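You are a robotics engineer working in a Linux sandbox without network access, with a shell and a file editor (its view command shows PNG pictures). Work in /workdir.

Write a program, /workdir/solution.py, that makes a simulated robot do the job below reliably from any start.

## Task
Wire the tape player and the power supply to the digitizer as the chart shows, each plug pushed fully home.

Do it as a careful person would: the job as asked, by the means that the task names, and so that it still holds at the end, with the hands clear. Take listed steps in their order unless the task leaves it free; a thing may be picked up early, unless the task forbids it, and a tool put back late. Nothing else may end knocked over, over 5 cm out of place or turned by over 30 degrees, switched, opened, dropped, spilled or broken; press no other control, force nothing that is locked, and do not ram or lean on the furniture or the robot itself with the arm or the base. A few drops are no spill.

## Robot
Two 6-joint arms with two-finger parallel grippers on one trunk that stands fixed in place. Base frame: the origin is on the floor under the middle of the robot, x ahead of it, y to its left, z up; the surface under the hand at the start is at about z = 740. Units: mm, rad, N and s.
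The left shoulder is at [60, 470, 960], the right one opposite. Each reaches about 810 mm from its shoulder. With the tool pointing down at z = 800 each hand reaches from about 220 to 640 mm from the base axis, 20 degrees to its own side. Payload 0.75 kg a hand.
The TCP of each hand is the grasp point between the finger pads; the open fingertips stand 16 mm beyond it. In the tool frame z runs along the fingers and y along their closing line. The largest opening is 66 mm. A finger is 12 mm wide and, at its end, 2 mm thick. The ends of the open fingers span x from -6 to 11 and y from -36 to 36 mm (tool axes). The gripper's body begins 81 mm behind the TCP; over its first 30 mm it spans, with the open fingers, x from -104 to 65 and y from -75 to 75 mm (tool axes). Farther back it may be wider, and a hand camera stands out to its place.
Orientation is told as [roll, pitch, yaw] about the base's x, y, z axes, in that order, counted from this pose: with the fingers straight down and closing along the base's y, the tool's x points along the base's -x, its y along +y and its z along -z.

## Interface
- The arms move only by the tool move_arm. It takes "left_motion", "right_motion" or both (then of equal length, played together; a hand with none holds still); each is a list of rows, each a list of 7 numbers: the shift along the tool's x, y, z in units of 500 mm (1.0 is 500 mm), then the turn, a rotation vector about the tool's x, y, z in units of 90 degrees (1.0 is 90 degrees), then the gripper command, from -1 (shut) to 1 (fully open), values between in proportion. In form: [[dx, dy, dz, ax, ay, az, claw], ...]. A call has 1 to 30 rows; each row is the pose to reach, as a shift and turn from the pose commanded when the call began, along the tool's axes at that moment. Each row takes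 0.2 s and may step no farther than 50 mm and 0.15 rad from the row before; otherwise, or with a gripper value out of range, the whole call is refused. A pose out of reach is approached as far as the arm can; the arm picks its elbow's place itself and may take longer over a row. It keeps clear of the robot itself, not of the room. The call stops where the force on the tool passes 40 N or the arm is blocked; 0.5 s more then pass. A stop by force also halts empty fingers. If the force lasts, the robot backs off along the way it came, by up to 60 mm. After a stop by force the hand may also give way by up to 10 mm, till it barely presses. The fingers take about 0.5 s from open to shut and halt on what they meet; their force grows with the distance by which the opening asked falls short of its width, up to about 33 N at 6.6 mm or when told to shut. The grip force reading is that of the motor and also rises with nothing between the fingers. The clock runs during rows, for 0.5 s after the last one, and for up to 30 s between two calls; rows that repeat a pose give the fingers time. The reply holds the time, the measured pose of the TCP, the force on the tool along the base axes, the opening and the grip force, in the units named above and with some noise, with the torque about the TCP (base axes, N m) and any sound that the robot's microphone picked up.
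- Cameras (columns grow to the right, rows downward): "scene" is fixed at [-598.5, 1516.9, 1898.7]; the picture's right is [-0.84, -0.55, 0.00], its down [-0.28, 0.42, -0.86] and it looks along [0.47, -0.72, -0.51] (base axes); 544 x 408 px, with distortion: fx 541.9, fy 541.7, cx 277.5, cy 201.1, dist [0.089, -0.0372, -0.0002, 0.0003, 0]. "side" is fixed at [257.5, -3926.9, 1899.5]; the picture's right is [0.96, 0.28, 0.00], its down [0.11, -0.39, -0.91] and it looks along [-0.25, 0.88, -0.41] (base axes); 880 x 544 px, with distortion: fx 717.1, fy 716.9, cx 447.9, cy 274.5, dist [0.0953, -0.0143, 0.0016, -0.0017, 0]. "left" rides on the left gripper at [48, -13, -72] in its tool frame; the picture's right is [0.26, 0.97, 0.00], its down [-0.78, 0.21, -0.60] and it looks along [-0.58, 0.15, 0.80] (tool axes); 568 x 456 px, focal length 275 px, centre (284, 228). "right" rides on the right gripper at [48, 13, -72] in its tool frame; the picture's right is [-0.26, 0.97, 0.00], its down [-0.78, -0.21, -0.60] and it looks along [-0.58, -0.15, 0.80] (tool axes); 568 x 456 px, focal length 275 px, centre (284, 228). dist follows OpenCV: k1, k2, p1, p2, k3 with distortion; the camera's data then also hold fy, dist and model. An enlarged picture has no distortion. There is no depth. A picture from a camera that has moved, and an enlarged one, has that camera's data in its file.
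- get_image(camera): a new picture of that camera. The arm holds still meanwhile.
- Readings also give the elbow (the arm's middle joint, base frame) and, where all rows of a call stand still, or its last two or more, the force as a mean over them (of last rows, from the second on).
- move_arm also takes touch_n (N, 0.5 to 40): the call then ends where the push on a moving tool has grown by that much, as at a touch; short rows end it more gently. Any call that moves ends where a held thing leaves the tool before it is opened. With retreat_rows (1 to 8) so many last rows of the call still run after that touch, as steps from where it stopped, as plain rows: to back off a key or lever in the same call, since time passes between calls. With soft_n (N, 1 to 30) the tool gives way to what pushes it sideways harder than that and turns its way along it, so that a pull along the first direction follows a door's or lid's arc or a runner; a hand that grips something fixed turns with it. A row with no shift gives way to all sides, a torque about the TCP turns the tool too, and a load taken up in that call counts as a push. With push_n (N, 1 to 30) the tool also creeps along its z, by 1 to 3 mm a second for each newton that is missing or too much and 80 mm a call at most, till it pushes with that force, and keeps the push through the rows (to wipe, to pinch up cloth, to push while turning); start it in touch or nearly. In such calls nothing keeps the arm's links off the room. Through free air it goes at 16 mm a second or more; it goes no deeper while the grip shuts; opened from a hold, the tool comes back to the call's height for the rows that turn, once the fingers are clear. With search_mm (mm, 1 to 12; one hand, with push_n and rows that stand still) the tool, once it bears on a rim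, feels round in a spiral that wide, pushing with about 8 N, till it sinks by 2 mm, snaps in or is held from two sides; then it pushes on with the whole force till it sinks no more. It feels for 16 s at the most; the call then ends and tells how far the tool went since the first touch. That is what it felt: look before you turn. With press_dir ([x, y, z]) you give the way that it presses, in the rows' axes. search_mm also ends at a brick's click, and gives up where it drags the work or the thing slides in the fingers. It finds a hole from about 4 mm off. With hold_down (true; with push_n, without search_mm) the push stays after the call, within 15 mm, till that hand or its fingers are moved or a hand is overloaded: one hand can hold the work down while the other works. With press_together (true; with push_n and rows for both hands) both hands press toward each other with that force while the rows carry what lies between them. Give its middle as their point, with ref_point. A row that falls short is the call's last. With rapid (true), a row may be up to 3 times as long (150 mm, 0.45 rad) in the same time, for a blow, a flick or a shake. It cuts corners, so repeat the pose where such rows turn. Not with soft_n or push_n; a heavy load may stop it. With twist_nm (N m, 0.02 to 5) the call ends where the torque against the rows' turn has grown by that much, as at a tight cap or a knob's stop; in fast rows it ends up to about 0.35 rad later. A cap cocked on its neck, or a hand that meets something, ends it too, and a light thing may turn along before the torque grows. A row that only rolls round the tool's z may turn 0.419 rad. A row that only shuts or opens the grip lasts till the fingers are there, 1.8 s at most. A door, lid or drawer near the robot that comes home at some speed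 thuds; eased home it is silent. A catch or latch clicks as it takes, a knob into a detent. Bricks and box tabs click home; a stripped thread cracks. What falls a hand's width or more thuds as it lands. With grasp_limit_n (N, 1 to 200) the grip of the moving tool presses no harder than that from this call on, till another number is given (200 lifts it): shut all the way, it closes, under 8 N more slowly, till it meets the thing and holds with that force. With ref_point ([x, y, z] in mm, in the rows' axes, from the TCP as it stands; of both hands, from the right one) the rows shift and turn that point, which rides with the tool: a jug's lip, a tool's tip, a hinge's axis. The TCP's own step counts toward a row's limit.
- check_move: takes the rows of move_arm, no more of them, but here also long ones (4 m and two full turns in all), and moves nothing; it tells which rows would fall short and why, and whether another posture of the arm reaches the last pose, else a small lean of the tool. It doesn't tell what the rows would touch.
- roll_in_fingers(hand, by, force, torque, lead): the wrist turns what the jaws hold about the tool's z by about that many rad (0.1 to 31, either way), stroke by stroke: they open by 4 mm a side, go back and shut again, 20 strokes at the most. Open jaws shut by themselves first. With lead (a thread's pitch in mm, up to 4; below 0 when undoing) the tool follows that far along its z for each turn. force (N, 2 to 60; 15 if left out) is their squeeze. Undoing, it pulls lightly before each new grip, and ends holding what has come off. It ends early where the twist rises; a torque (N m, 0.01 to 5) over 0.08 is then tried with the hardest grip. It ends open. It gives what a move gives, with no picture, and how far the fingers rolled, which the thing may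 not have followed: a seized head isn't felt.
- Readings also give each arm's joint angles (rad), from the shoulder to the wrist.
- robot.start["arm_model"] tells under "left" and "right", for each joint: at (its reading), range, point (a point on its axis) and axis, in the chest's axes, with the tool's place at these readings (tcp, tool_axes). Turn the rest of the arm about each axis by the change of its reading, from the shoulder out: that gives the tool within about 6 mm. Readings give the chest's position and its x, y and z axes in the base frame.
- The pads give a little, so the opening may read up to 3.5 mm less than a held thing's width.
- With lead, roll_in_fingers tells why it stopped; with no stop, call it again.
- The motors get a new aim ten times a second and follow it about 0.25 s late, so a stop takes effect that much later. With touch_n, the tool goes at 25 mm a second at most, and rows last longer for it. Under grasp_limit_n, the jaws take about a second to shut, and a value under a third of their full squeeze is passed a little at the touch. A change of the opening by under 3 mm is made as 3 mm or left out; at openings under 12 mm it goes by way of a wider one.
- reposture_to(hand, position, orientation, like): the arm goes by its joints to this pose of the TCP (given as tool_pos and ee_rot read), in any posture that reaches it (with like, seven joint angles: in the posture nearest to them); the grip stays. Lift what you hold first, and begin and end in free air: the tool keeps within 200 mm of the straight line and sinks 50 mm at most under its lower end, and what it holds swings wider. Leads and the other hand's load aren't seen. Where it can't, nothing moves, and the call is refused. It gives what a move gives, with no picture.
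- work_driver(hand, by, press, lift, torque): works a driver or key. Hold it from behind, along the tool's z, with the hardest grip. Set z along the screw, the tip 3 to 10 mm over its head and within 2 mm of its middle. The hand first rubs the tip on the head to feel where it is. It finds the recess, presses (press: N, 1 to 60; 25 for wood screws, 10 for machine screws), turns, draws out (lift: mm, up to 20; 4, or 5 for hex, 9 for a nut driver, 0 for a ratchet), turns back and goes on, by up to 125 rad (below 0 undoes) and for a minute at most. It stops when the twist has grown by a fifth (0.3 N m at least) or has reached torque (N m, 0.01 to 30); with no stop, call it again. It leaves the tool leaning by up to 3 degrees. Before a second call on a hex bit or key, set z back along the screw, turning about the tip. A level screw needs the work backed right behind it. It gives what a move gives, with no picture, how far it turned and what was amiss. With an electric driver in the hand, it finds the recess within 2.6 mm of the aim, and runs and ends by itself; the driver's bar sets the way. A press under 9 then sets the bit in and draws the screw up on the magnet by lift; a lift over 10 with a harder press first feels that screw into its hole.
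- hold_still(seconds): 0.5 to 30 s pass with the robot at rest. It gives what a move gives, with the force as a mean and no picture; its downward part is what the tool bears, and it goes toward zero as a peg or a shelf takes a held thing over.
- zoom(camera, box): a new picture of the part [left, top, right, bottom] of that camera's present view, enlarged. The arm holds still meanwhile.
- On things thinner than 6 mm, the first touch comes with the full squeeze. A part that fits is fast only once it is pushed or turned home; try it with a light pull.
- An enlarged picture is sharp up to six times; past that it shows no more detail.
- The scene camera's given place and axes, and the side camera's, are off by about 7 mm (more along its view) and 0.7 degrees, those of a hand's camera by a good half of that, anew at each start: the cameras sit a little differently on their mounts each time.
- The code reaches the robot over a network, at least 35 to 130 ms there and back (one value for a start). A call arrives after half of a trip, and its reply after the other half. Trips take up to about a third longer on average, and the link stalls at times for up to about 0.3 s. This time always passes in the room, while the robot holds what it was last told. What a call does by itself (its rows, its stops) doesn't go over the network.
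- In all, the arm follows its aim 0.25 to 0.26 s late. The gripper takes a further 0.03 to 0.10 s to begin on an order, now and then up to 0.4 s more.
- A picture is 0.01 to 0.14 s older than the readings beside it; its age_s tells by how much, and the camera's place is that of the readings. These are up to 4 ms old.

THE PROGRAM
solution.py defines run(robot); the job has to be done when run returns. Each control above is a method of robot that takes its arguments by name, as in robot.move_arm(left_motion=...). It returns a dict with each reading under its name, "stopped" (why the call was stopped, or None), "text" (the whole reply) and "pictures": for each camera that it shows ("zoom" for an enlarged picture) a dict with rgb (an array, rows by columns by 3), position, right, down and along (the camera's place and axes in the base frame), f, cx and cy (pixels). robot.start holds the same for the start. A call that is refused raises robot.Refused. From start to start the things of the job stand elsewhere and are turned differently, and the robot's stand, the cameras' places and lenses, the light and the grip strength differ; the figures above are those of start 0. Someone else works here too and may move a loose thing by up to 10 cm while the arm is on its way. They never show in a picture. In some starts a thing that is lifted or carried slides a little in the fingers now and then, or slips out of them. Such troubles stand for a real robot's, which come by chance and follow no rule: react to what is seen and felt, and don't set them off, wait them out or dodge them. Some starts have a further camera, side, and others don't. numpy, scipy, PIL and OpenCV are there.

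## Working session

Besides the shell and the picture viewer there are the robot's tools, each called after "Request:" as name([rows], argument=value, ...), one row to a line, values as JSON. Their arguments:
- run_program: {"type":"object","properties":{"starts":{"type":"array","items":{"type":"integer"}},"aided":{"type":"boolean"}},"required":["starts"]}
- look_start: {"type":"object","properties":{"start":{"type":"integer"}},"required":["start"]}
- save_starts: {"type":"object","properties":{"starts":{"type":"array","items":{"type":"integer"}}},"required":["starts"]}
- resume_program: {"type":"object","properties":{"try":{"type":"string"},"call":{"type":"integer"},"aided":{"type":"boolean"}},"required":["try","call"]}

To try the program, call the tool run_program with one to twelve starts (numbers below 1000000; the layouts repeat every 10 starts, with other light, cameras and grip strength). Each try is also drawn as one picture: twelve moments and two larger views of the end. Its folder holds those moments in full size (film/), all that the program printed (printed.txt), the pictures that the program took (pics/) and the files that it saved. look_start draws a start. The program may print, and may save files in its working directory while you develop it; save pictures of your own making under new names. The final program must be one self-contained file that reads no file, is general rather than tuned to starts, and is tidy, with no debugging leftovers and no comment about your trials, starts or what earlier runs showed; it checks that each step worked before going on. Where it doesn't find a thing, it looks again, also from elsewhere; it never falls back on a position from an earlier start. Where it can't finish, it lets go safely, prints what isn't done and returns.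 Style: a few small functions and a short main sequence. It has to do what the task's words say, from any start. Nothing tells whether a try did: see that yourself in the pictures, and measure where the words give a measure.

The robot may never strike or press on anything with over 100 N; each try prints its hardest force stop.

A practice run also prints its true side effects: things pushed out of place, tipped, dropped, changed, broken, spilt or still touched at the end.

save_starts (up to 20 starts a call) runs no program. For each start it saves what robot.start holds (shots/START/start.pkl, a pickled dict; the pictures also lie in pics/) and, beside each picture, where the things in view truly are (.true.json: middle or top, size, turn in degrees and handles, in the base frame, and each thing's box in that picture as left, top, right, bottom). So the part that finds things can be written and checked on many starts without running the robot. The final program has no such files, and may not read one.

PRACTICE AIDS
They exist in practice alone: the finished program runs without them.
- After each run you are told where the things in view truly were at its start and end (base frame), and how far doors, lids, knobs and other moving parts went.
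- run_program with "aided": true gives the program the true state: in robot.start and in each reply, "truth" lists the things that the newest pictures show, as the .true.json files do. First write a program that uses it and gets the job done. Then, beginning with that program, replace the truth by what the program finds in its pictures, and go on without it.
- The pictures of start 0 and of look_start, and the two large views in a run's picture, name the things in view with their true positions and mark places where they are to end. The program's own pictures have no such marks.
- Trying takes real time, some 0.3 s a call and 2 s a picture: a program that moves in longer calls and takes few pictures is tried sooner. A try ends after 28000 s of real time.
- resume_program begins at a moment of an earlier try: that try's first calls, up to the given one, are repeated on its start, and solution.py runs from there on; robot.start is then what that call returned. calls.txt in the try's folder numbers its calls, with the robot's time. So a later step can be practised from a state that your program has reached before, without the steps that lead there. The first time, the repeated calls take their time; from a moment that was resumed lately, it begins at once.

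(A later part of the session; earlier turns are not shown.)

```bash
cd /workdir && cat src/f_cell.py
```

```text
# ---------------------------------------------------------------- the work place

# Points of the gripper in the tool frame: its rail, the two housings and the wrist; then a finger.
GRIPPER = np.vstack([block((-18, 20), (-75, 75), (-93, -70), 20), block((-104, -55), (-24, 24), (-133, -102), 20),
                     block((38, 65), (-26, 26), (-90, -66), 20), block((-33, 33), (-33, 33), (-200, -93), 40)])
FINGER_RIBS = np.array([[(-2, 2, 16), (8.3, 2, 16), (3, 2, 16)], [(-18, 9, -30), (15, 9, -30), (0, 25, -30)],
                        [(-23, 16, -45), (21, 16, -45), (0, 32, -45)], [(-23, 26, -70), (21, 26, -70), (0, 32, -70)]])
FINGER_POINTS = np.vstack([np.linspace(a, b, n).reshape(-1, 3) for a, b, n in zip(FINGER_RIBS, FINGER_RIBS[1:], (12, 4, 4))])
LOWER_VIEW = unit(np.array([0., -.4, 1.]))
LOWER_HALVES = [(0, 0, 310, 248), (258, 0, 568, 248)]
TUCKED = (-.35, 1.9, 0, 1.3)
TRAVEL_HEIGHT = 140.


class Cell:
    """The robot and what it knows of the things before it."""

    def __init__(self, robot):
        self.robot, self.table = robot, TABLE
        self.arms = [Arm(robot, "left"), Arm(robot, "right")]
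        self.boxes = self.player, self.digitizer, self.supply = make_boxes()
        self.plugs, self.cables, self.failures = [], {}, []
        self.rng = np.random.default_rng(0)
        self.places = block((200, 900), (-660, 660), (TABLE, TABLE), 20)
        self.interest, self.clutter = np.zeros(len(self.places)), np.zeros(len(self.places))

    def loose(self, colour):
        return [plug for plug in self.plugs if plug.colour == colour]

    def open_boxes(self, colour):
        return [box for box in self.boxes if colour in box.jacks and colour not in box.filled]

    def open_jacks(self):
        return [(box, colour) for box in self.boxes for colour in box.jacks if colour not in box.filled]

    def gaps(self, points):
        """How far these points are from the boxes, the chart behind them and the robot's plank."""
        gaps = [np.hypot(*np.maximum(points[:, [0, 2]] - (PLANK_FRONT, PLANK_TOP), 0).T)]
        gaps += [box.distance(points) for box in self.boxes if box.frame is not None]
        if self.digitizer.frame is not None:
            x, y, z = carry(inv(self.digitizer.frame), points).T
            gaps.append(np.max([165 + .25 * z - x, z - 300, y - 220], axis=0))
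        return np.min(gaps, axis=0)

    def room(self, arm, q, opening=OPENING):
        """The least gap between the arm and anything that it must not touch."""
        T, joints, _ = arm.chain(q)
        fingers = carry(T, np.vstack([(FINGER_POINTS + (0, opening / 2, 0)) * (1, side, 1) for side in (-1, 1)]))
        body = carry(T, GRIPPER)
        links = np.vstack([np.linspace(joints[1], joints[2], 6)[2:], np.linspace(joints[2], joints[4], 7)[1:]])
        return min(self.gaps(np.vstack([fingers, body])).min(), self.gaps(links).min() - 45,
                   body[:, 2].min() - self.table - 4, links[:, 2].min() - self.table - 45)

    def strain(self, arm, q, opening=OPENING, gap=2.):
        """How awkward a posture is: 0 when it is easy, infinite when it is out of the question."""
        if q is None:
            return np.inf
        inside = min(np.minimum(a - arm.limits[:, 0], arm.limits[:, 1] - a).min() for a in (q, q - arm.offset))
        margins = np.array([q[2] - .5, q[4] - .35, inside - .02, self.room(arm, q, opening) - gap])
        return np.inf if margins.min() < 0 else 2 * (np.maximum(1 - margins / (.6, .5, .15, 12), 0) ** 2).sum()

    def above(self, arm, q, height):
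        """The posture with the tool raised to this height over the table, drawn in if need be."""
        T = arm.tool_at(q)
        rise, inward = max(0, self.table + height - T[2, 3]), unit((arm.shoulder - T[:3, 3]) * (1, 1, 0))
        for share in (0, .2, .4, .8):
            up = arm.solve(pose(rise * (UP + share * inward)) @ T, q)
            if up is not None and up[2] > min(q[2], .7) - .05:
                return up
        return q

    def travel(self, arm, q):
        """Go to these joint angles over the things on the table, drawing the arm in if need be."""
        a, b = (self.above(arm, end, TRAVEL_HEIGHT) for end in (arm.joints(), q))
        rooms = [self.room(arm, between) for between in np.linspace(a, b, 10)]
        way = [a, b, q]
        if min(rooms) < min(15, rooms[0] - 2, rooms[-1] - 2):
            way[1:1] = [np.r_[end[0], TUCKED, end[5]] if arm.opening else self.above(arm, end, 210) for end in (a, b)]
        arm.follow(way, stride=40 if arm.opening else 30)
        if arm.reply["stopped"] or np.abs(arm.joints() - q).max() > .12:
            raise Trouble(f"the {arm.side} arm did not get through: {arm.reply['stopped']}")

    def park(self, arm):
        rest = arm.solve(hand((270, 470 * np.sign(arm.shoulder[1]), 1080), 0))
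        if np.abs(arm.joints() - rest).max() > .1:
            self.travel(arm, rest)
            arm.reposture(rest)

    def use(self, arm):
        self.park(self.arms[arm is self.arms[0]])
        return arm

    def face(self, point, distance, yaw, pitch, arms=None):
        """Bring a hand's camera to look at a point, as nearly in this way as is easy; gives the arm."""
        options = []
        for arm, turn, lean in itertools.product(arms or self.arms, (0, -25, 25, -55, 55, -90, 90), (0, 15, 30)):
            T = aimed(arm, point, distance, yaw + turn * DEG, pitch + lean * DEG)
            q = arm.solve(raised(T, max(0, self.table + 115 - T[2, 3])))
            cost = self.strain(arm, q, gap=15) + abs(turn) / 30 + lean / 15
            if cost < np.inf:
                options.append((cost + np.linalg.norm(arm.tool()[:3, 3] - point) / 600, arm, q))
        if not options:
            raise OutOfReach("no arm can look there")
        _, arm, q = min(options, key=lambda option: option[0])
        arm.opening = OPENING
        self.travel(self.use(arm), q)
        return arm


def aimed(arm, point, distance, yaw, pitch, roll=0.):
    """The tool pose from which the camera has a point in the part of its view below the fingers."""
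    T = hand((0, 0, 0), yaw, pitch, roll)
    return pose(point - carry(T @ arm.mount, distance * LOWER_VIEW)) @ T


# ---------------------------------------------------------------- finding the boxes

def spot_boxes(cell):
    """First, rough frames of the tape player and the digitizer."""
    wanted = [cell.player, cell.digitizer]
    for side, pitch, yaw in itertools.product((1, -1), (28, 12), (-20, -50, 10, 40)):
        arm = cell.use(cell.arms[side < 0])
        cell.travel(arm, arm.solve(hand((290, 70 * side, 1030), yaw * DEG, pitch * DEG)))
        for part in LOWER_HALVES + [(142, 60, 426, 288)]:
            for box, fit in spot_by_jacks(arm.look(part), wanted, cell.table).items():
                box.frame = upright(fit.pose(), cell.table)
        if all(box.frame is not None for box in wanted):
            return
    raise Trouble("the tape player and the digitizer were not both found")


def calibration_poses(cell, arm, count):
    """Poses that look at the jacks in such different postures that they tell most about the arm."""
    rng, options = cell.rng, []
    for box in [cell.player, cell.digitizer] * 150:
        middle = box.jack("white")[:3, 3]
        yaw = heading(box.frame[:3, 0]) + rng.uniform(-70, 70) * DEG
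        T = aimed(arm, middle, rng.uniform(200, 330), yaw, rng.uniform(0, 55) * DEG, rng.uniform(-35, 35) * DEG)
        faces = -unit(carry(inv(box.jack("white")), (T @ arm.mount)[:3, 3]))[0] > .55
        q = arm.solve(T) if faces and T[2, 3] > cell.table + 140 else None
        if cell.strain(arm, q, gap=35) < 2.5:
            to_jack = inv(box.jack("white")) @ T
            J = np.hstack([adjoint(to_jack) @ arm.chain(q)[2], adjoint(to_jack @ arm.mount), np.eye(6)[:, [0, 1, 5]]])
            options.append((q, J / spread(.6, .2)[:, None]))
    info, chosen = np.diag(np.r_[ARM_PLAY, 20, 20, .1] ** -2), []
    while options and len(chosen) < count:
        q, J = options.pop(np.argmax([np.linalg.slogdet(info + J.T @ J)[1] for _, J in options]))
        info += J.T @ J
        chosen.append(q)
    return sorted(chosen, key=lambda q: q[5])


def calibrate_arms(cell):
    """Learn each arm's joint offsets and camera mount from its views of the two larger boxes."""
    wanted, views = [cell.player, cell.digitizer], []
    for arm in cell.arms:
        cell.use(arm)
        for q in calibration_poses(cell, arm, 8):
            cell.travel(arm, q)
            views += [arm.look(), arm.look((142, 0, 426, 228))]
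    sightings = [item for view in views for item in spot_by_jacks(view, wanted, cell.table).items()]
    cell.table, misses = calibrate(cell.arms, sightings, cell.table)
    fits = [(box, Fit(view, box.outline, box.frame, spread(3, 1), 4)) for view in views for box in wanted]
    sightings = [(box, fit) for box, fit in fits if fit.count > 50 and fit.quality > .6]
    cell.table, misses = calibrate(cell.arms, sightings, cell.table)
    note("calibration", len(sightings), np.median(misses), misses.max(), cell.table)


def locate(cell, box):
    """Find a box at or near its last frame, from one side after another."""
    last = box.frame
    for aside, turn in ((0, 0), (-90, 20), (90, -20), (-180, -15), (180, 15)):
        box.frame = last @ pose((0, aside, 0))
        point, yaw = carry(box.frame, np.array([0, 0, JACK_HEIGHT])), heading(last[:3, 0]) + turn * DEG
        if box.find_in(cell.face(point, 280, yaw, 25 * DEG).look_at(point, 1.3)):
            return
    box.frame = last
    raise Trouble(f"the {box.name} was not found")
```

```bash
cd /workdir && cat src/i_act.py src/z_main.py
```

```text
# ---------------------------------------------------------------- handling the plugs

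PAD = np.array([3.5, 0, 10])
HOME_GAP, ENTERED, MOST_SHOVE = 1.2, 2., 18.
FORCES = (0, 7, 10, 12, 14, 16, 19, 22, 26)
AIMS = [(0, 0), (0, 1.2), (0, -1.2), (1.2, 0), (-1.2, 0), (0, 2.2), (0, -2.2)]


def grasp(cell, arm, q):
    """Bring the fingers down to a posture and shut them; gives the width that they hold."""
    target = arm.tool_at(q)
    upward = unit(np.cross(np.cross(target[:3, 1], UP), target[:3, 1]))
    arm.opening = PICK_OPENING
    cell.travel(arm, cell.above(arm, q, target[2, 3] - cell.table + 50))
    arm.glide(pose(15 * upward) @ target)
    arm.settle(pose(15 * upward) @ target, PAD, np.array([1.5, 1.5, 3]), 3)
    miss = arm.settle(target, PAD, np.array([1.5, 1.5, .7]), 4)
    note("descended", miss, carry(arm.tool(), PAD) - carry(target, PAD), quiet=miss < 1.5)
    if miss > 5:
        raise Trouble("the fingers did not get down")
    return arm.grip(0)


def let_go(arm):
    """Take the load off the arm, open the fingers and draw them back."""
    arm.glide(arm.tool())
    arm.grip(RELEASE_OPENING)
    arm.glide(moved(arm.tool(), (0, 0, -35, 0, 0, 0)))


def measure(view, plug, held, play):
    """The frame of the held plug in the tool's, from a view; None if it isn't seen there."""
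    fit = plug.fit_in(view, view.tool() @ held, play, view.finger_free([np.sign(view.arm.mount[1, 3])], .2))
    note("held", view.width, fit.count, fit.quality, twist(inv(view.tool() @ held) @ fit.pose()) / spread(1, 1), fit=fit, quiet=fit.quality > .6 and play[0] < 1)
    return view.arm.mount @ fit.relative if 9.5 < view.width < 13.3 and fit.quality > .4 else None


def look_in_hand(arm, plug, held):
    view = arm.look_at(carry(arm.tool() @ held, MIDDLE), 2.5)
    held = measure(view, plug, held, spread((2, .7, 1.5), (.5, 4, 1.5)))
    if held is None:
        raise Trouble(f"the {plug.colour} plug is not held well")
    return held


def pick(cell, arm, plug, pitch):
    """Grip a lying plug after a close look at it, and lift it a little. Gives its frame in the tool's."""
    look_closely(cell, arm, plug.frame)
    cell.failures.append(plug.middle())
    fresh = [new for new in cell.loose(plug.colour) if np.linalg.norm(new.middle() - plug.middle()) < 20]
    way = fresh and fresh[0] is not plug and fresh[0].covered <= plug.covered and way_to_pick(cell, arm, fresh[0], pitch)
    if not way:
        raise Trouble(f"the {plug.colour} plug does not lie as it did")
    forget(cell, cell.loose(plug.colour))
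    width = grasp(cell, arm, way[2])
    if not 9.5 < width < 13.3:
        raise Trouble(f"the fingers shut to {width} mm on the {plug.colour} plug")
    arm.glide(pose(30 * UP - 20 * fresh[0].frame[:3, 0]) @ arm.tool())
    held = look_in_hand(arm, plug, way[3])
    cell.failures.pop()
    return held


def lay_down(cell, arm, colour, held, due):
    """Lay the held plug down, if possible where an arm can take it straight to its jack."""
    ways = list(itertools.islice(ways_to_lay(cell, arm, colour, held), 150))
    if not ways:
        raise Trouble(f"there is no place for the {colour} plug")
    place, yaw, q = next((way for way in ways if suits(cell, colour, *way[:2], due)), ways[0])
    note("laying down", place, yaw / DEG)
    cell.travel(arm, cell.above(arm, q, 50))
    arm.glide(arm.tool_at(q))
    let_go(arm)
    wonder_about(cell, place, 90)


def pull_clear(cell, colour, end, due):
    """Draw a lead's end, which can't be gripped where it is, into the open by its cable."""
    cell.failures.append(end)
    look_over(cell, end)
    ways = list(itertools.islice(ways_to_pull(cell, colour, end, due), 60))
    if not ways:
        raise Trouble(f"the {colour} lead can't be drawn clear")
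    good, arm, frame, pitch, shift = max(ways, key=lambda way: way[0])
    note("PULL", colour, end, good, arm.side, frame[:3, 3], pitch / DEG, shift)
    look_closely(cell, arm, frame @ pose(-MIDDLE))
    fresh = min(cell.cables[colour], key=lambda other: np.linalg.norm((other - frame)[:3, 3]), default=np.eye(4))
    fresh = fresh @ pose(turn=UP * np.pi * (fresh[:3, 0] @ frame[:3, 0] < 0))
    q = arm.solve(pinch_at(fresh, pitch))
    if np.linalg.norm((fresh - frame)[:3, 3]) > 16 or cell.strain(arm, q, PICK_OPENING) == np.inf:
        raise Trouble(f"the {colour} cable does not lie as it did")
    forget(cell, cell.loose(colour))
    note("pinch", grasp(cell, arm, q))
    for step in (15 * UP, shift, -10 * UP):
        arm.glide(pose(step) @ arm.tool())
    note("pulled", arm.read("grip_width"))
    let_go(arm)
    wonder_about(cell, np.linspace(end, frame[:3, 3] + shift, 5), 70)


def approach(cell, arm, plug, held, box):
    """Carry the held plug to over its jack and find both anew. Gives its hold and the roll to insert with."""
    for arrived in (False, True, True, True):
        way = way_to_insert(cell, arm, box, plug.colour, held)
        if not way:
            raise Trouble(f"the {plug.colour} plug can't go into the {box.name} as it is held")
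        jack = box.jack(plug.colour)
        over = arm.solve(pose(-50 * jack[:3, 0]) @ arm.tool_at(way[2]), way[2])
        over = cell.above(arm, way[2] if over is None else over, TRAVEL_HEIGHT)
        if arrived and np.linalg.norm((arm.tool_at(over) - arm.tool())[:3, 3]) < 30:
            return held, way[1]
        cell.travel(arm, over)
        held = look_in_hand(arm, plug, held)
        if not box.find_in(arm.look_at(jack[:3, 3], 1.2).hide([carry(arm.tool() @ held, plug.hull())])):
            raise Lost(box)
    raise Lost(box)


def see_tip(arm, plug, held, box, guesses):
    """The plug's hold and the jack's frame from one close look, or None if either is unclear."""
    view = arm.look_at((arm.tool() @ held)[:3, 3], 1.9)
    held = measure(view, plug, held, spread((.7, .3, .5), (.2, 1, .5)))
    if held is None:
        return None
    view.hide([carry(view.tool() @ held, plug.hull())] + box.plug_bodies())
    fits = [box.fit_jack(view, plug.colour, guess, spread((2, 1.5, .7), (.2, .2, 1.2))) for guess in guesses]
    fit = max(fits, key=lambda fit: fit.count * fit.quality)
    jack = guesses[0]; note("tip", carry(inv(fit.pose()) @ view.tool() @ held, np.array([plug.pin, 0, 0])), fit.count, fit.quality, (twist(inv(jack) @ fit.pose()) / spread(1, 1))[[0, 1, 2, 5]], "F", arm.read("force") @ jack[:3, 0], fit=fit)
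    return (held, fit.pose()) if fit.quality > .5 else None


def push_home(arm, plug, held, box, roll, depth):
    """Line the held plug up by eye, then push a little harder each time till it is home. Gives its depth."""
    first = jack = box.jack(plug.colour)
    aims, forces, tip = itertools.cycle(AIMS), iter(FORCES), np.array([plug.pin, 0, 0])
    aim = next(aims)

    def tool_for(depth):
        return rolled(jack @ pose((depth - plug.pin, *aim)), roll) @ inv(held)
    for _ in range(40):
        carried = [level(carry(arm.tool() @ held, tip * (1 - x / plug.pin)), heading(jack[:3, 0])) for x in (depth, plug.pin)]
        seen = see_tip(arm, plug, held, box, [jack] + carried * int(depth > ENTERED))
        if seen is None:
            break
        held, jack = seen
        box.place_by_jack(plug.colour, jack)
        depth, *offset = carry(inv(jack) @ arm.tool() @ held, tip)
        if depth > plug.pin - HOME_GAP or np.linalg.norm((jack - first)[:3, 3]) > MOST_SHOVE:
            break
        if depth > ENTERED:
            force = next(forces, None)
            if force is None:
                break
            note("push", force)
            arm.glide(pose(jack[:3, 0] * (plug.pin - depth)) @ arm.tool(), stride=4, force=jack[:3, 0] * (force + .01))
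        elif depth > -1.3:
            aim = next(aims)
            arm.glide(tool_for(-6), stride=4)
        elif depth < -5.5 or np.linalg.norm(np.subtract(offset, aim)) > 1.2:
            arm.settle(tool_for(-3.3), carry(held, tip), .7, 5)
        else:
            arm.glide(tool_for(5), stride=4, force=jack[:3, 0] * 2)
    return depth


def insert(cell, arm, plug, held, box):
    held, roll = approach(cell, arm, plug, held, box)
    note("roll", roll / DEG)
    before = rolled(box.jack(plug.colour), roll) @ pose((-plug.pin - 12, 0, 0)) @ inv(held)
    arm.glide(pose(25 * UP - 12 * box.frame[:3, 0]) @ before, stride=25)
    arm.glide(before)
    if push_home(arm, plug, held, box, roll, -12) < ENTERED:
        arm.glide(before)
        raise Trouble(f"the {plug.colour} plug did not enter the {box.name}")
    box.filled.add(plug.colour)
    let_go(arm)


def push_again(cell, box, colour, gap):
    """Grip a plug that stands out of its jack and push it home."""
    box.filled.remove(colour)
    way = cheapest((way[0] + pitch, arm, pitch, way[1]) for (arm, pitch), way in ways_to_insert(cell, box, colour).items())
    box.filled.add(colour)
    if not way:
        raise OutOfReach(f"the {colour} plug in the {box.name} is out of reach")
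    _, arm, pitch, roll = way
    plug = Plug(colour, rolled(box.jack(colour), roll) @ pose((-gap, 0, 0)))
    grasp(cell, cell.use(arm), arm.solve(plug.frame @ inv(hold(pitch))))
    push_home(arm, plug, look_in_hand(arm, plug, hold(pitch)), box, roll, plug.pin - gap)
    let_go(arm)


def is_home(cell, box, colour):
    """Check a seated plug; one that stands out is pushed again, a missing one is sought anew."""
    gap = gap_at(cell, box, colour)
    if gap is None:
        box.filled.remove(colour)
        wonder_about(cell, box.jack(colour)[:3, 3], 200)
    elif gap > HOME_GAP:
        push_again(cell, box, colour, gap)
    return gap is not None and gap <= HOME_GAP


def wire(cell, due, plug, arm, pitch, box):
    """Take a plug to a box, or with no box to where it can be taken there."""
    note("JOB", plug.colour, plug.middle(), arm.side, pitch / DEG, box and box.name)
    held = pick(cell, arm, plug, pitch)
    if box is None:
        return lay_down(cell, arm, plug.colour, held, due)
    try:
        insert(cell, arm, plug, held, box)
    except Trouble as trouble:
        note("trouble in hand", trouble)
        cell.failures.append(plug.middle())
        wonder_about(cell, arm.tool()[:3, 3], 150)
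        if not arm.opening and arm.read("grip_width") > 1:
            lay_down(cell, arm, plug.colour, hold(pitch, spare=3), due)
        raise
    is_home(cell, box, plug.colour)


# ---------------------------------------------------------------- the job

MOST_STEPS, MOST_TROUBLES = 40, 8


def seek_end(cell, due, colour):
    """Look everywhere for a missing plug; if it stays hidden, draw it out by its cable."""
    wonder_about_all(cell)
    survey(cell)
    if len(cell.loose(colour)) < len(cell.open_boxes(colour)) and cell.cables[colour]:
        known = [plug.middle() for plug in cell.loose(colour)]
        known += [box.jack(colour)[:3, 3] for box in cell.boxes if colour in box.filled]
        points = [frame[:3, 3] for frame in cell.cables[colour]]
        start = known[0] if known else points[0]
        last = max(points, key=lambda point: np.linalg.norm(point - start))
        pull_clear(cell, colour, last + 50 * unit((last - start) * (1, 1, 0)), due)


def next_step(cell):
    """Do the easiest thing that gets a loose plug nearer to home."""
    survey(cell)
    due, steps = jacks_due(cell), []
    fronts = [carry(box.jack(colour), np.array([-80, 0, 0])) for box, colour in cell.open_jacks()]
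    for colour in sorted({colour for _, colour in due}):
        options = {plug: list(jobs(cell, plug, due)) for plug in cell.loose(colour)}
        for plug, own in options.items():
            failed = nearness(plug.middle(), cell.failures, 15).sum()
            extra = 3 * failed + 12 * plug.covered + 8 * (not all(options.values()))
            extra -= 2 * nearness(plug.middle(), fronts, 110).max()
            steps += [(cost + extra, wire, (due, plug, *job)) for cost, *job in own]
            steps.append((PULL + 2 * failed + 8 * bool(own) * (not plug.covered) * (failed < 1.5), pull_clear, (colour, plug.middle(), due)))
        if len(options) < len(cell.open_boxes(colour)):
            steps.append((HAND_OVER + 8, seek_end, (due, colour)))
    cost, step, arguments = cheapest(steps)
    note("STEP", step.__name__, cost)
    step(cell, *arguments)


def recover(cell, trouble):
    """Open the hands, and find a box that has gone astray."""
    for arm in cell.arms:
        if arm.opening < OPENING:
            with contextlib.suppress(Trouble):
                let_go(arm)
    if isinstance(trouble, Lost):
        with contextlib.suppress(Trouble):
            locate(cell, trouble.args[0])


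def wire_all(cell):
    troubles = 0
    for _ in range(MOST_STEPS):
        try:
            if cell.open_jacks():
                next_step(cell)
            elif all(is_home(cell, box, colour) for box in cell.boxes for colour in box.jacks):
                return True
        except Trouble as trouble:
            note("TROUBLE", trouble)
            troubles += 1
            recover(cell, trouble)
            if troubles >= MOST_TROUBLES:
                break
    return False


def run(robot):
    cell = Cell(robot)
    for arm in cell.arms:
        cell.park(arm)
    spot_boxes(cell)
    calibrate_arms(cell)
    cell.supply.frame = cell.digitizer.frame @ pose((0, -240, 0))
    locate(cell, cell.supply)
    wonder_about_all(cell)
    done = wire_all(cell)
    for arm in cell.arms:
        cell.park(arm)
    print("done" if done else "NOT DONE", [(box.name, colour) for box, colour in cell.open_jacks()])
```

```bash
cd /workdir && cat src/g_survey.py src/h_plan.py
```

```text
# ---------------------------------------------------------------- finding the plugs

def nearness(points, others, width):
    """From 1 down to 0 as points and others lie farther apart on the table."""
    offsets = np.reshape(points, (-1, 1, 3)) - np.reshape(others, (1, -1, 3))
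    return np.exp(-(offsets[..., :2] ** 2).sum(axis=2) / width ** 2)


def wonder_about(cell, places, width):
    """Mark the table round these places as worth a look."""
    outside = cell.gaps(cell.places + 40 * UP) > 10
    cell.interest = np.maximum(cell.interest, nearness(cell.places, places, width).max(axis=1) * outside)


def wonder_about_all(cell):
    ends = [carry(box.frame, np.array([-130, y, 0])) for box, y in ((cell.player, 200), (cell.supply, 0))]
    wonder_about(cell, np.linspace(*ends, 20), 160)


def forget(cell, plugs):
    for plug in plugs:
        cell.plugs.remove(plug)
        wonder_about(cell, plug.middle(), 90)


def observe(cell, view):
    """Bring what is known of the loose plugs and the cables up to date with a view."""
    plan = Plan(view, cell.table, cell.boxes)
    cell.interest[plan.sees(cell.places, 22)] *= .1
    seen = plan.sees(cell.places, 8)
    cell.clutter[seen] = plan.at(plan.clutter > .7, cell.places[:, None] + patch(*[range(-9, 10, 3)] * 2))[seen]
    for colour in plan.colours:
        known, wanted = cell.loose(colour), len(cell.open_boxes(colour))
        found = plan.plugs(colour, known)[:wanted]
        if found: note("saw", colour, [(p.middle()[:2].round(), round(heading(p.frame[:3, 0]) / DEG), "crowded" * int(p.crowded) + "covered" * int(p.covered)) for p in found])
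        cell.plugs = [plug for plug in cell.plugs if plug not in known
                      or all(np.linalg.norm(plug.middle() - new.middle()) > 30 for new in found)]
        forget(cell, [plug for plug in cell.loose(colour) if plan.sees(plug.middle()[None], 28)[0]])
        forget(cell, cell.loose(colour)[::-1][wanted - len(found):])
        cell.plugs += found
        unseen = [frame for frame in cell.cables.get(colour, []) if not plan.sees(frame[None, :3, 3], 12)[0]]
        cell.cables[colour] = unseen + plan.cables(colour)


def look_over(cell, point):
    yaw = heading(cell.digitizer.frame[:3, 0]) + cell.rng.uniform(-20, 20) * DEG
    with contextlib.suppress(OutOfReach):
        arm = cell.face(point, 270, yaw, -8 * DEG)
        for part in LOWER_HALVES:
            observe(cell, arm.look(part))


def survey(cell):
    """Look at the table where it is most worth it, till every loose plug is known or all has been seen."""
    while len(cell.plugs) < len(cell.open_jacks()):
        worth = nearness(cell.places[::3], cell.places, 80) @ cell.interest ** 2
        if worth.max() < 2:
            return
        point = cell.places[::3][worth.argmax()]
        cell.interest *= 1 - .3 * nearness(cell.places, point, 120)[:, 0]
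        look_over(cell, point)


def look_closely(cell, arm, frame):
    """Look at the place of a grip just before taking it."""
    point = carry(frame, MIDDLE)
    observe(cell, cell.face(point, 205, heading(frame[:3, 0]), 8 * DEG, [arm]).look_at(point, 2))


def gap_at(cell, box, colour):
    """How far the plug in a jack stands out from home, as seen from above; None if there is none."""
    for turn in (0, 30, -30):
        point = box.jack(colour)[:3, 3]
        view = cell.face(point, 200, heading(box.frame[:3, 0]) + turn * DEG, 12 * DEG).look_at(point, 2)
        clear = view.clear
        jack = box.fit_jack(view.hide(box.plug_bodies()), colour, box.jack(colour), spread((3, 3, 1), (.3, .3, 1.5)))
        if jack.quality < .7:
            note("gap: box unclear", jack.count, jack.quality, fit=jack)
            locate(cell, box)
            continue
        guess, play = jack.pose() @ pose((-3, 0, 0)), spread((3, .4, .4), (1, 2, 2))
        fit = Plug(colour, None, pin_shows=False).fit_in(view, guess, play, clear)
        note("gap", box.name, colour, jack.count, jack.quality, fit.count, fit.quality, twist(inv(jack.pose()) @ fit.pose()) / spread(1, 1), fit=fit)
        if fit.quality > .55:
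            return -(inv(jack.pose()) @ fit.pose())[0, 3]
    return None


# ---------------------------------------------------------------- choosing the grips

PITCHES = np.array([24, 33, 42, 16, 50]) * DEG
PICK_ROLLS = np.array([0, 10, -10, 20, -20]) * DEG
JACK_ROLLS = np.array([0] + [sign * roll for roll in (10, 20, 30, 38, 44, 49, 54) for sign in (1, -1)]) * DEG
PICK_OPENING, RELEASE_OPENING = 24., 20.
EASY, PULL, HAND_OVER = 8., 10., 12.
SHORTEST_CABLE = 300.


def rolled(frame, roll):
    return frame @ pose(turn=(roll, 0, 0))


def hold(pitch, roll=0., spare=1.):
    """A plug's frame in the tool's, when gripped with the fingertips that much over the table."""
    z = 16 * np.cos(pitch) + 8.3 * np.sin(pitch) + (8.5 * np.sin(abs(roll)) + spare - PLUG_RADIUS) / np.cos(roll)
    return inv(hand((3.2 / np.cos(pitch) - z * np.tan(pitch) - 17, 0, z), 0, pitch))


def cheapest(options):
    """The option whose first item is least, or None if that is infinite."""
    best = min(options, key=lambda option: option[0], default=(np.inf,))
    return best if best[0] < np.inf else None


def best_roll(cell, arm, rolls, weight, tool, opening):
    """Cost, roll and posture for the best of these rolls; tool(roll) gives the tool's pose."""
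    options = []
    for roll in rolls:
        if all(cost > abs(roll) * weight for cost, _, _ in options):
            q = arm.solve(tool(roll))
            options.append((cell.strain(arm, q, opening) + abs(roll) * weight, roll, q))
    return cheapest(options)


def way_to_pick(cell, arm, plug, pitch):
    """The best way to grip a lying plug: cost, roll, posture and the plug's frame in the tool's."""
    spare, rolls = (4., PICK_ROLLS[:1]) if plug.crowded else (1., PICK_ROLLS)
    way = best_roll(cell, arm, rolls, 6, lambda roll: rolled(plug.frame, roll) @ inv(hold(pitch, roll, spare)), PICK_OPENING)
    return way and (*way, hold(pitch, way[1], spare))


def way_to_insert(cell, arm, box, colour, held):
    """The best way to bring a held plug home in a jack: cost, roll and posture."""
    return best_roll(cell, arm, JACK_ROLLS, 2, lambda roll: rolled(box.jack(colour), roll) @ inv(held), RELEASE_OPENING)


def ways_to_insert(cell, box, colour):
    ways = {(arm, pitch): way_to_insert(cell, arm, box, colour, hold(pitch)) for arm in cell.arms for pitch in PITCHES}
    return {grip: way for grip, way in ways.items() if way}


def jacks_due(cell):
    """The ways into each open jack, but for those whose plug would stand in the way of another."""
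    ways = {jack: ways_to_insert(cell, *jack) for jack in cell.open_jacks()}

    def hinders(box, colour):
        others = [ways[box, other] for other in box.jacks if other != colour and ways.get((box, other))]
        box.filled.add(colour)
        rooms = [max(cell.room(arm, way[2], RELEASE_OPENING) for (arm, _), way in other.items()) for other in others]
        box.filled.remove(colour)
        return min(rooms, default=np.inf) < 2
    return {jack: way for jack, way in ways.items() if not hinders(*jack)} or ways


def swing(arm, a, b):
    """How far the hand turns about the vertical between two postures."""
    return abs((b - a)[[0, 5]] @ arm.axes[[0, 5], 2])


def crosses(cell, plug, box):
    """Whether the lead would cross itself with this plug in this box."""
    jacks = [other.jack(plug.colour)[:3, 3] for other in (box, *cell.open_boxes(plug.colour))]
    return any((plug.middle() - end.middle()) @ (jacks[0] - jack) < 0 for end in cell.loose(plug.colour) for jack in jacks)


def jobs(cell, plug, due):
    """Each way to grip a plug: cost, arm, pitch, and the box that it can then go to, if any."""
    boxes = [box for box in cell.open_boxes(plug.colour) if (box, plug.colour) in due]
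    for arm, pitch in itertools.product(cell.arms, PITCHES):
        pick = way_to_pick(cell, arm, plug, pitch)
        if not pick:
            continue
        cost = .6 * pick[0] + 3 * abs(pitch - PITCHES[0]) + 2 * plug.crowded
        yield cost + HAND_OVER, arm, pitch, None
        for box in boxes:
            way = due[box, plug.colour].get((arm, pitch))
            if way and swing(arm, pick[2], way[2]) < 220 * DEG:
                extra = way[0] - min(other[0] for other in due[box, plug.colour].values())
                yield cost + extra + swing(arm, pick[2], way[2]) / 2 + 8 * crosses(cell, plug, box), arm, pitch, box


def suits(cell, colour, place, yaw, due):
    """Whether a plug that lay like this could go straight to its jack."""
    plug = Plug(colour, level(place, yaw) @ pose(-MIDDLE))
    return any(cost < EASY for cost, *_ in jobs(cell, plug, due))


def awkwardness(cell, colour, points):
    """How badly these places suit a loose plug: it should lie free, well on the table and near its jack."""
    fronts = [carry(box.jack(colour), np.array([-150, 0, 0])) for box in cell.open_boxes(colour)]
    out = np.min([box.distance(points) for box in cell.boxes], axis=0)
    return (3 * nearness(points, cell.places, 30) @ cell.clutter - 3 * nearness(points, fronts, 250).max(axis=1)
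            + 5 * (1 - ramp(cell.gaps(points + 40 * UP), 30, 100)) + 20 * ramp(out, 170, 220))


def on_leash(cell, colour, points, start, spare):
    """Which points a part of a lead, with that much cable beyond it, can go to with no pull on a seated plug."""
    free = np.ones(len(points), bool)
    for box in (box for box in cell.boxes if colour in box.filled):
        spans = np.linalg.norm(np.vstack([points, start]) - carry(box.jack(colour), np.array([-60, 0, -30])), axis=1)
        free = spans[:-1] < max(spans[-1] - 10, SHORTEST_CABLE - 60 - spare)
    return free


def open_points(cell):
    points = cell.places * (1, 1, 0) + (cell.table + PLUG_RADIUS) * UP
    return points[(cell.gaps(points + 40 * UP) > 50) & (np.min([box.distance(points) for box in cell.boxes], axis=0) < 230)]


def ways_to_lay(cell, arm, colour, held):
    """Place, heading and posture of ways to lay the held plug down, the best first."""
    now, points = arm.tool() @ held, open_points(cell)
    points = points[on_leash(cell, colour, points, now[:3, 3], 0)]
    costs = awkwardness(cell, colour, points) + np.linalg.norm(points - now[:3, 3], axis=1) / 400
    for place, turn in itertools.product(points[np.argsort(costs)[:240:3]], (0, 45, -45, 90, -90)):
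        yaw = heading(now[:3, 0]) + turn * DEG
        q = arm.solve(level(place + 2 * UP, yaw) @ pose(-MIDDLE) @ inv(held))
        if cell.strain(arm, q, PICK_OPENING) < 2 and swing(arm, q, arm.joints()) < 180 * DEG:
            yield place, yaw, q


def pinch_at(frame, pitch):
    """The tool's pose that pinches a cable."""
    return frame @ pose((17, 0, 0)) @ inv(hold(pitch, spare=-.5))


def ways_to_pull(cell, colour, end, due):
    """Arm, cable frame, pitch and shift of pulls that draw a lead's end into the open, the best first."""
    points = open_points(cell)
    for frame in sorted(cell.cables[colour], key=lambda frame: np.linalg.norm(frame[:3, 3] - end)):
        start, grips = frame[:3, 3], []
        trail = np.linalg.norm(start - end)
        for arm, turn, pitch in itertools.product(cell.arms, (0, np.pi), np.array([10, 25, 40]) * DEG):
            T = pinch_at(frame @ pose(turn=UP * turn), pitch)
            grips.append((cell.strain(arm, arm.solve(T), PICK_OPENING, 5) + pitch, arm, turn, pitch, T))
        grips = sorted((grip for grip in grips if grip[0] < 5), key=lambda grip: grip[0])
        goals = points[on_leash(cell, colour, points, start, trail) & (np.linalg.norm(points - end, axis=1) > trail + 70)]
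        if trail < 50 or not grips or not len(goals):
            continue
        places = goals - trail * unit(goals - end)
        costs = awkwardness(cell, colour, places) + np.linalg.norm(goals - start, axis=1) / 300
        for k, (_, arm, turn, pitch, T) in itertools.product(np.argsort(costs)[:60:5], grips):
            way = [arm.solve(pose((goals[k] - start) * part + 15 * UP) @ T) for part in (1, .75, .5, .25)]
            if all(cell.strain(arm, q, PICK_OPENING, 5) < 5 for q in way) and np.abs(np.diff(way, axis=0)).max() < 1:
                good = suits(cell, colour, places[k], heading(end - goals[k]), due)
                yield good, arm, frame @ pose(turn=UP * turn), pitch, goals[k] - start
```

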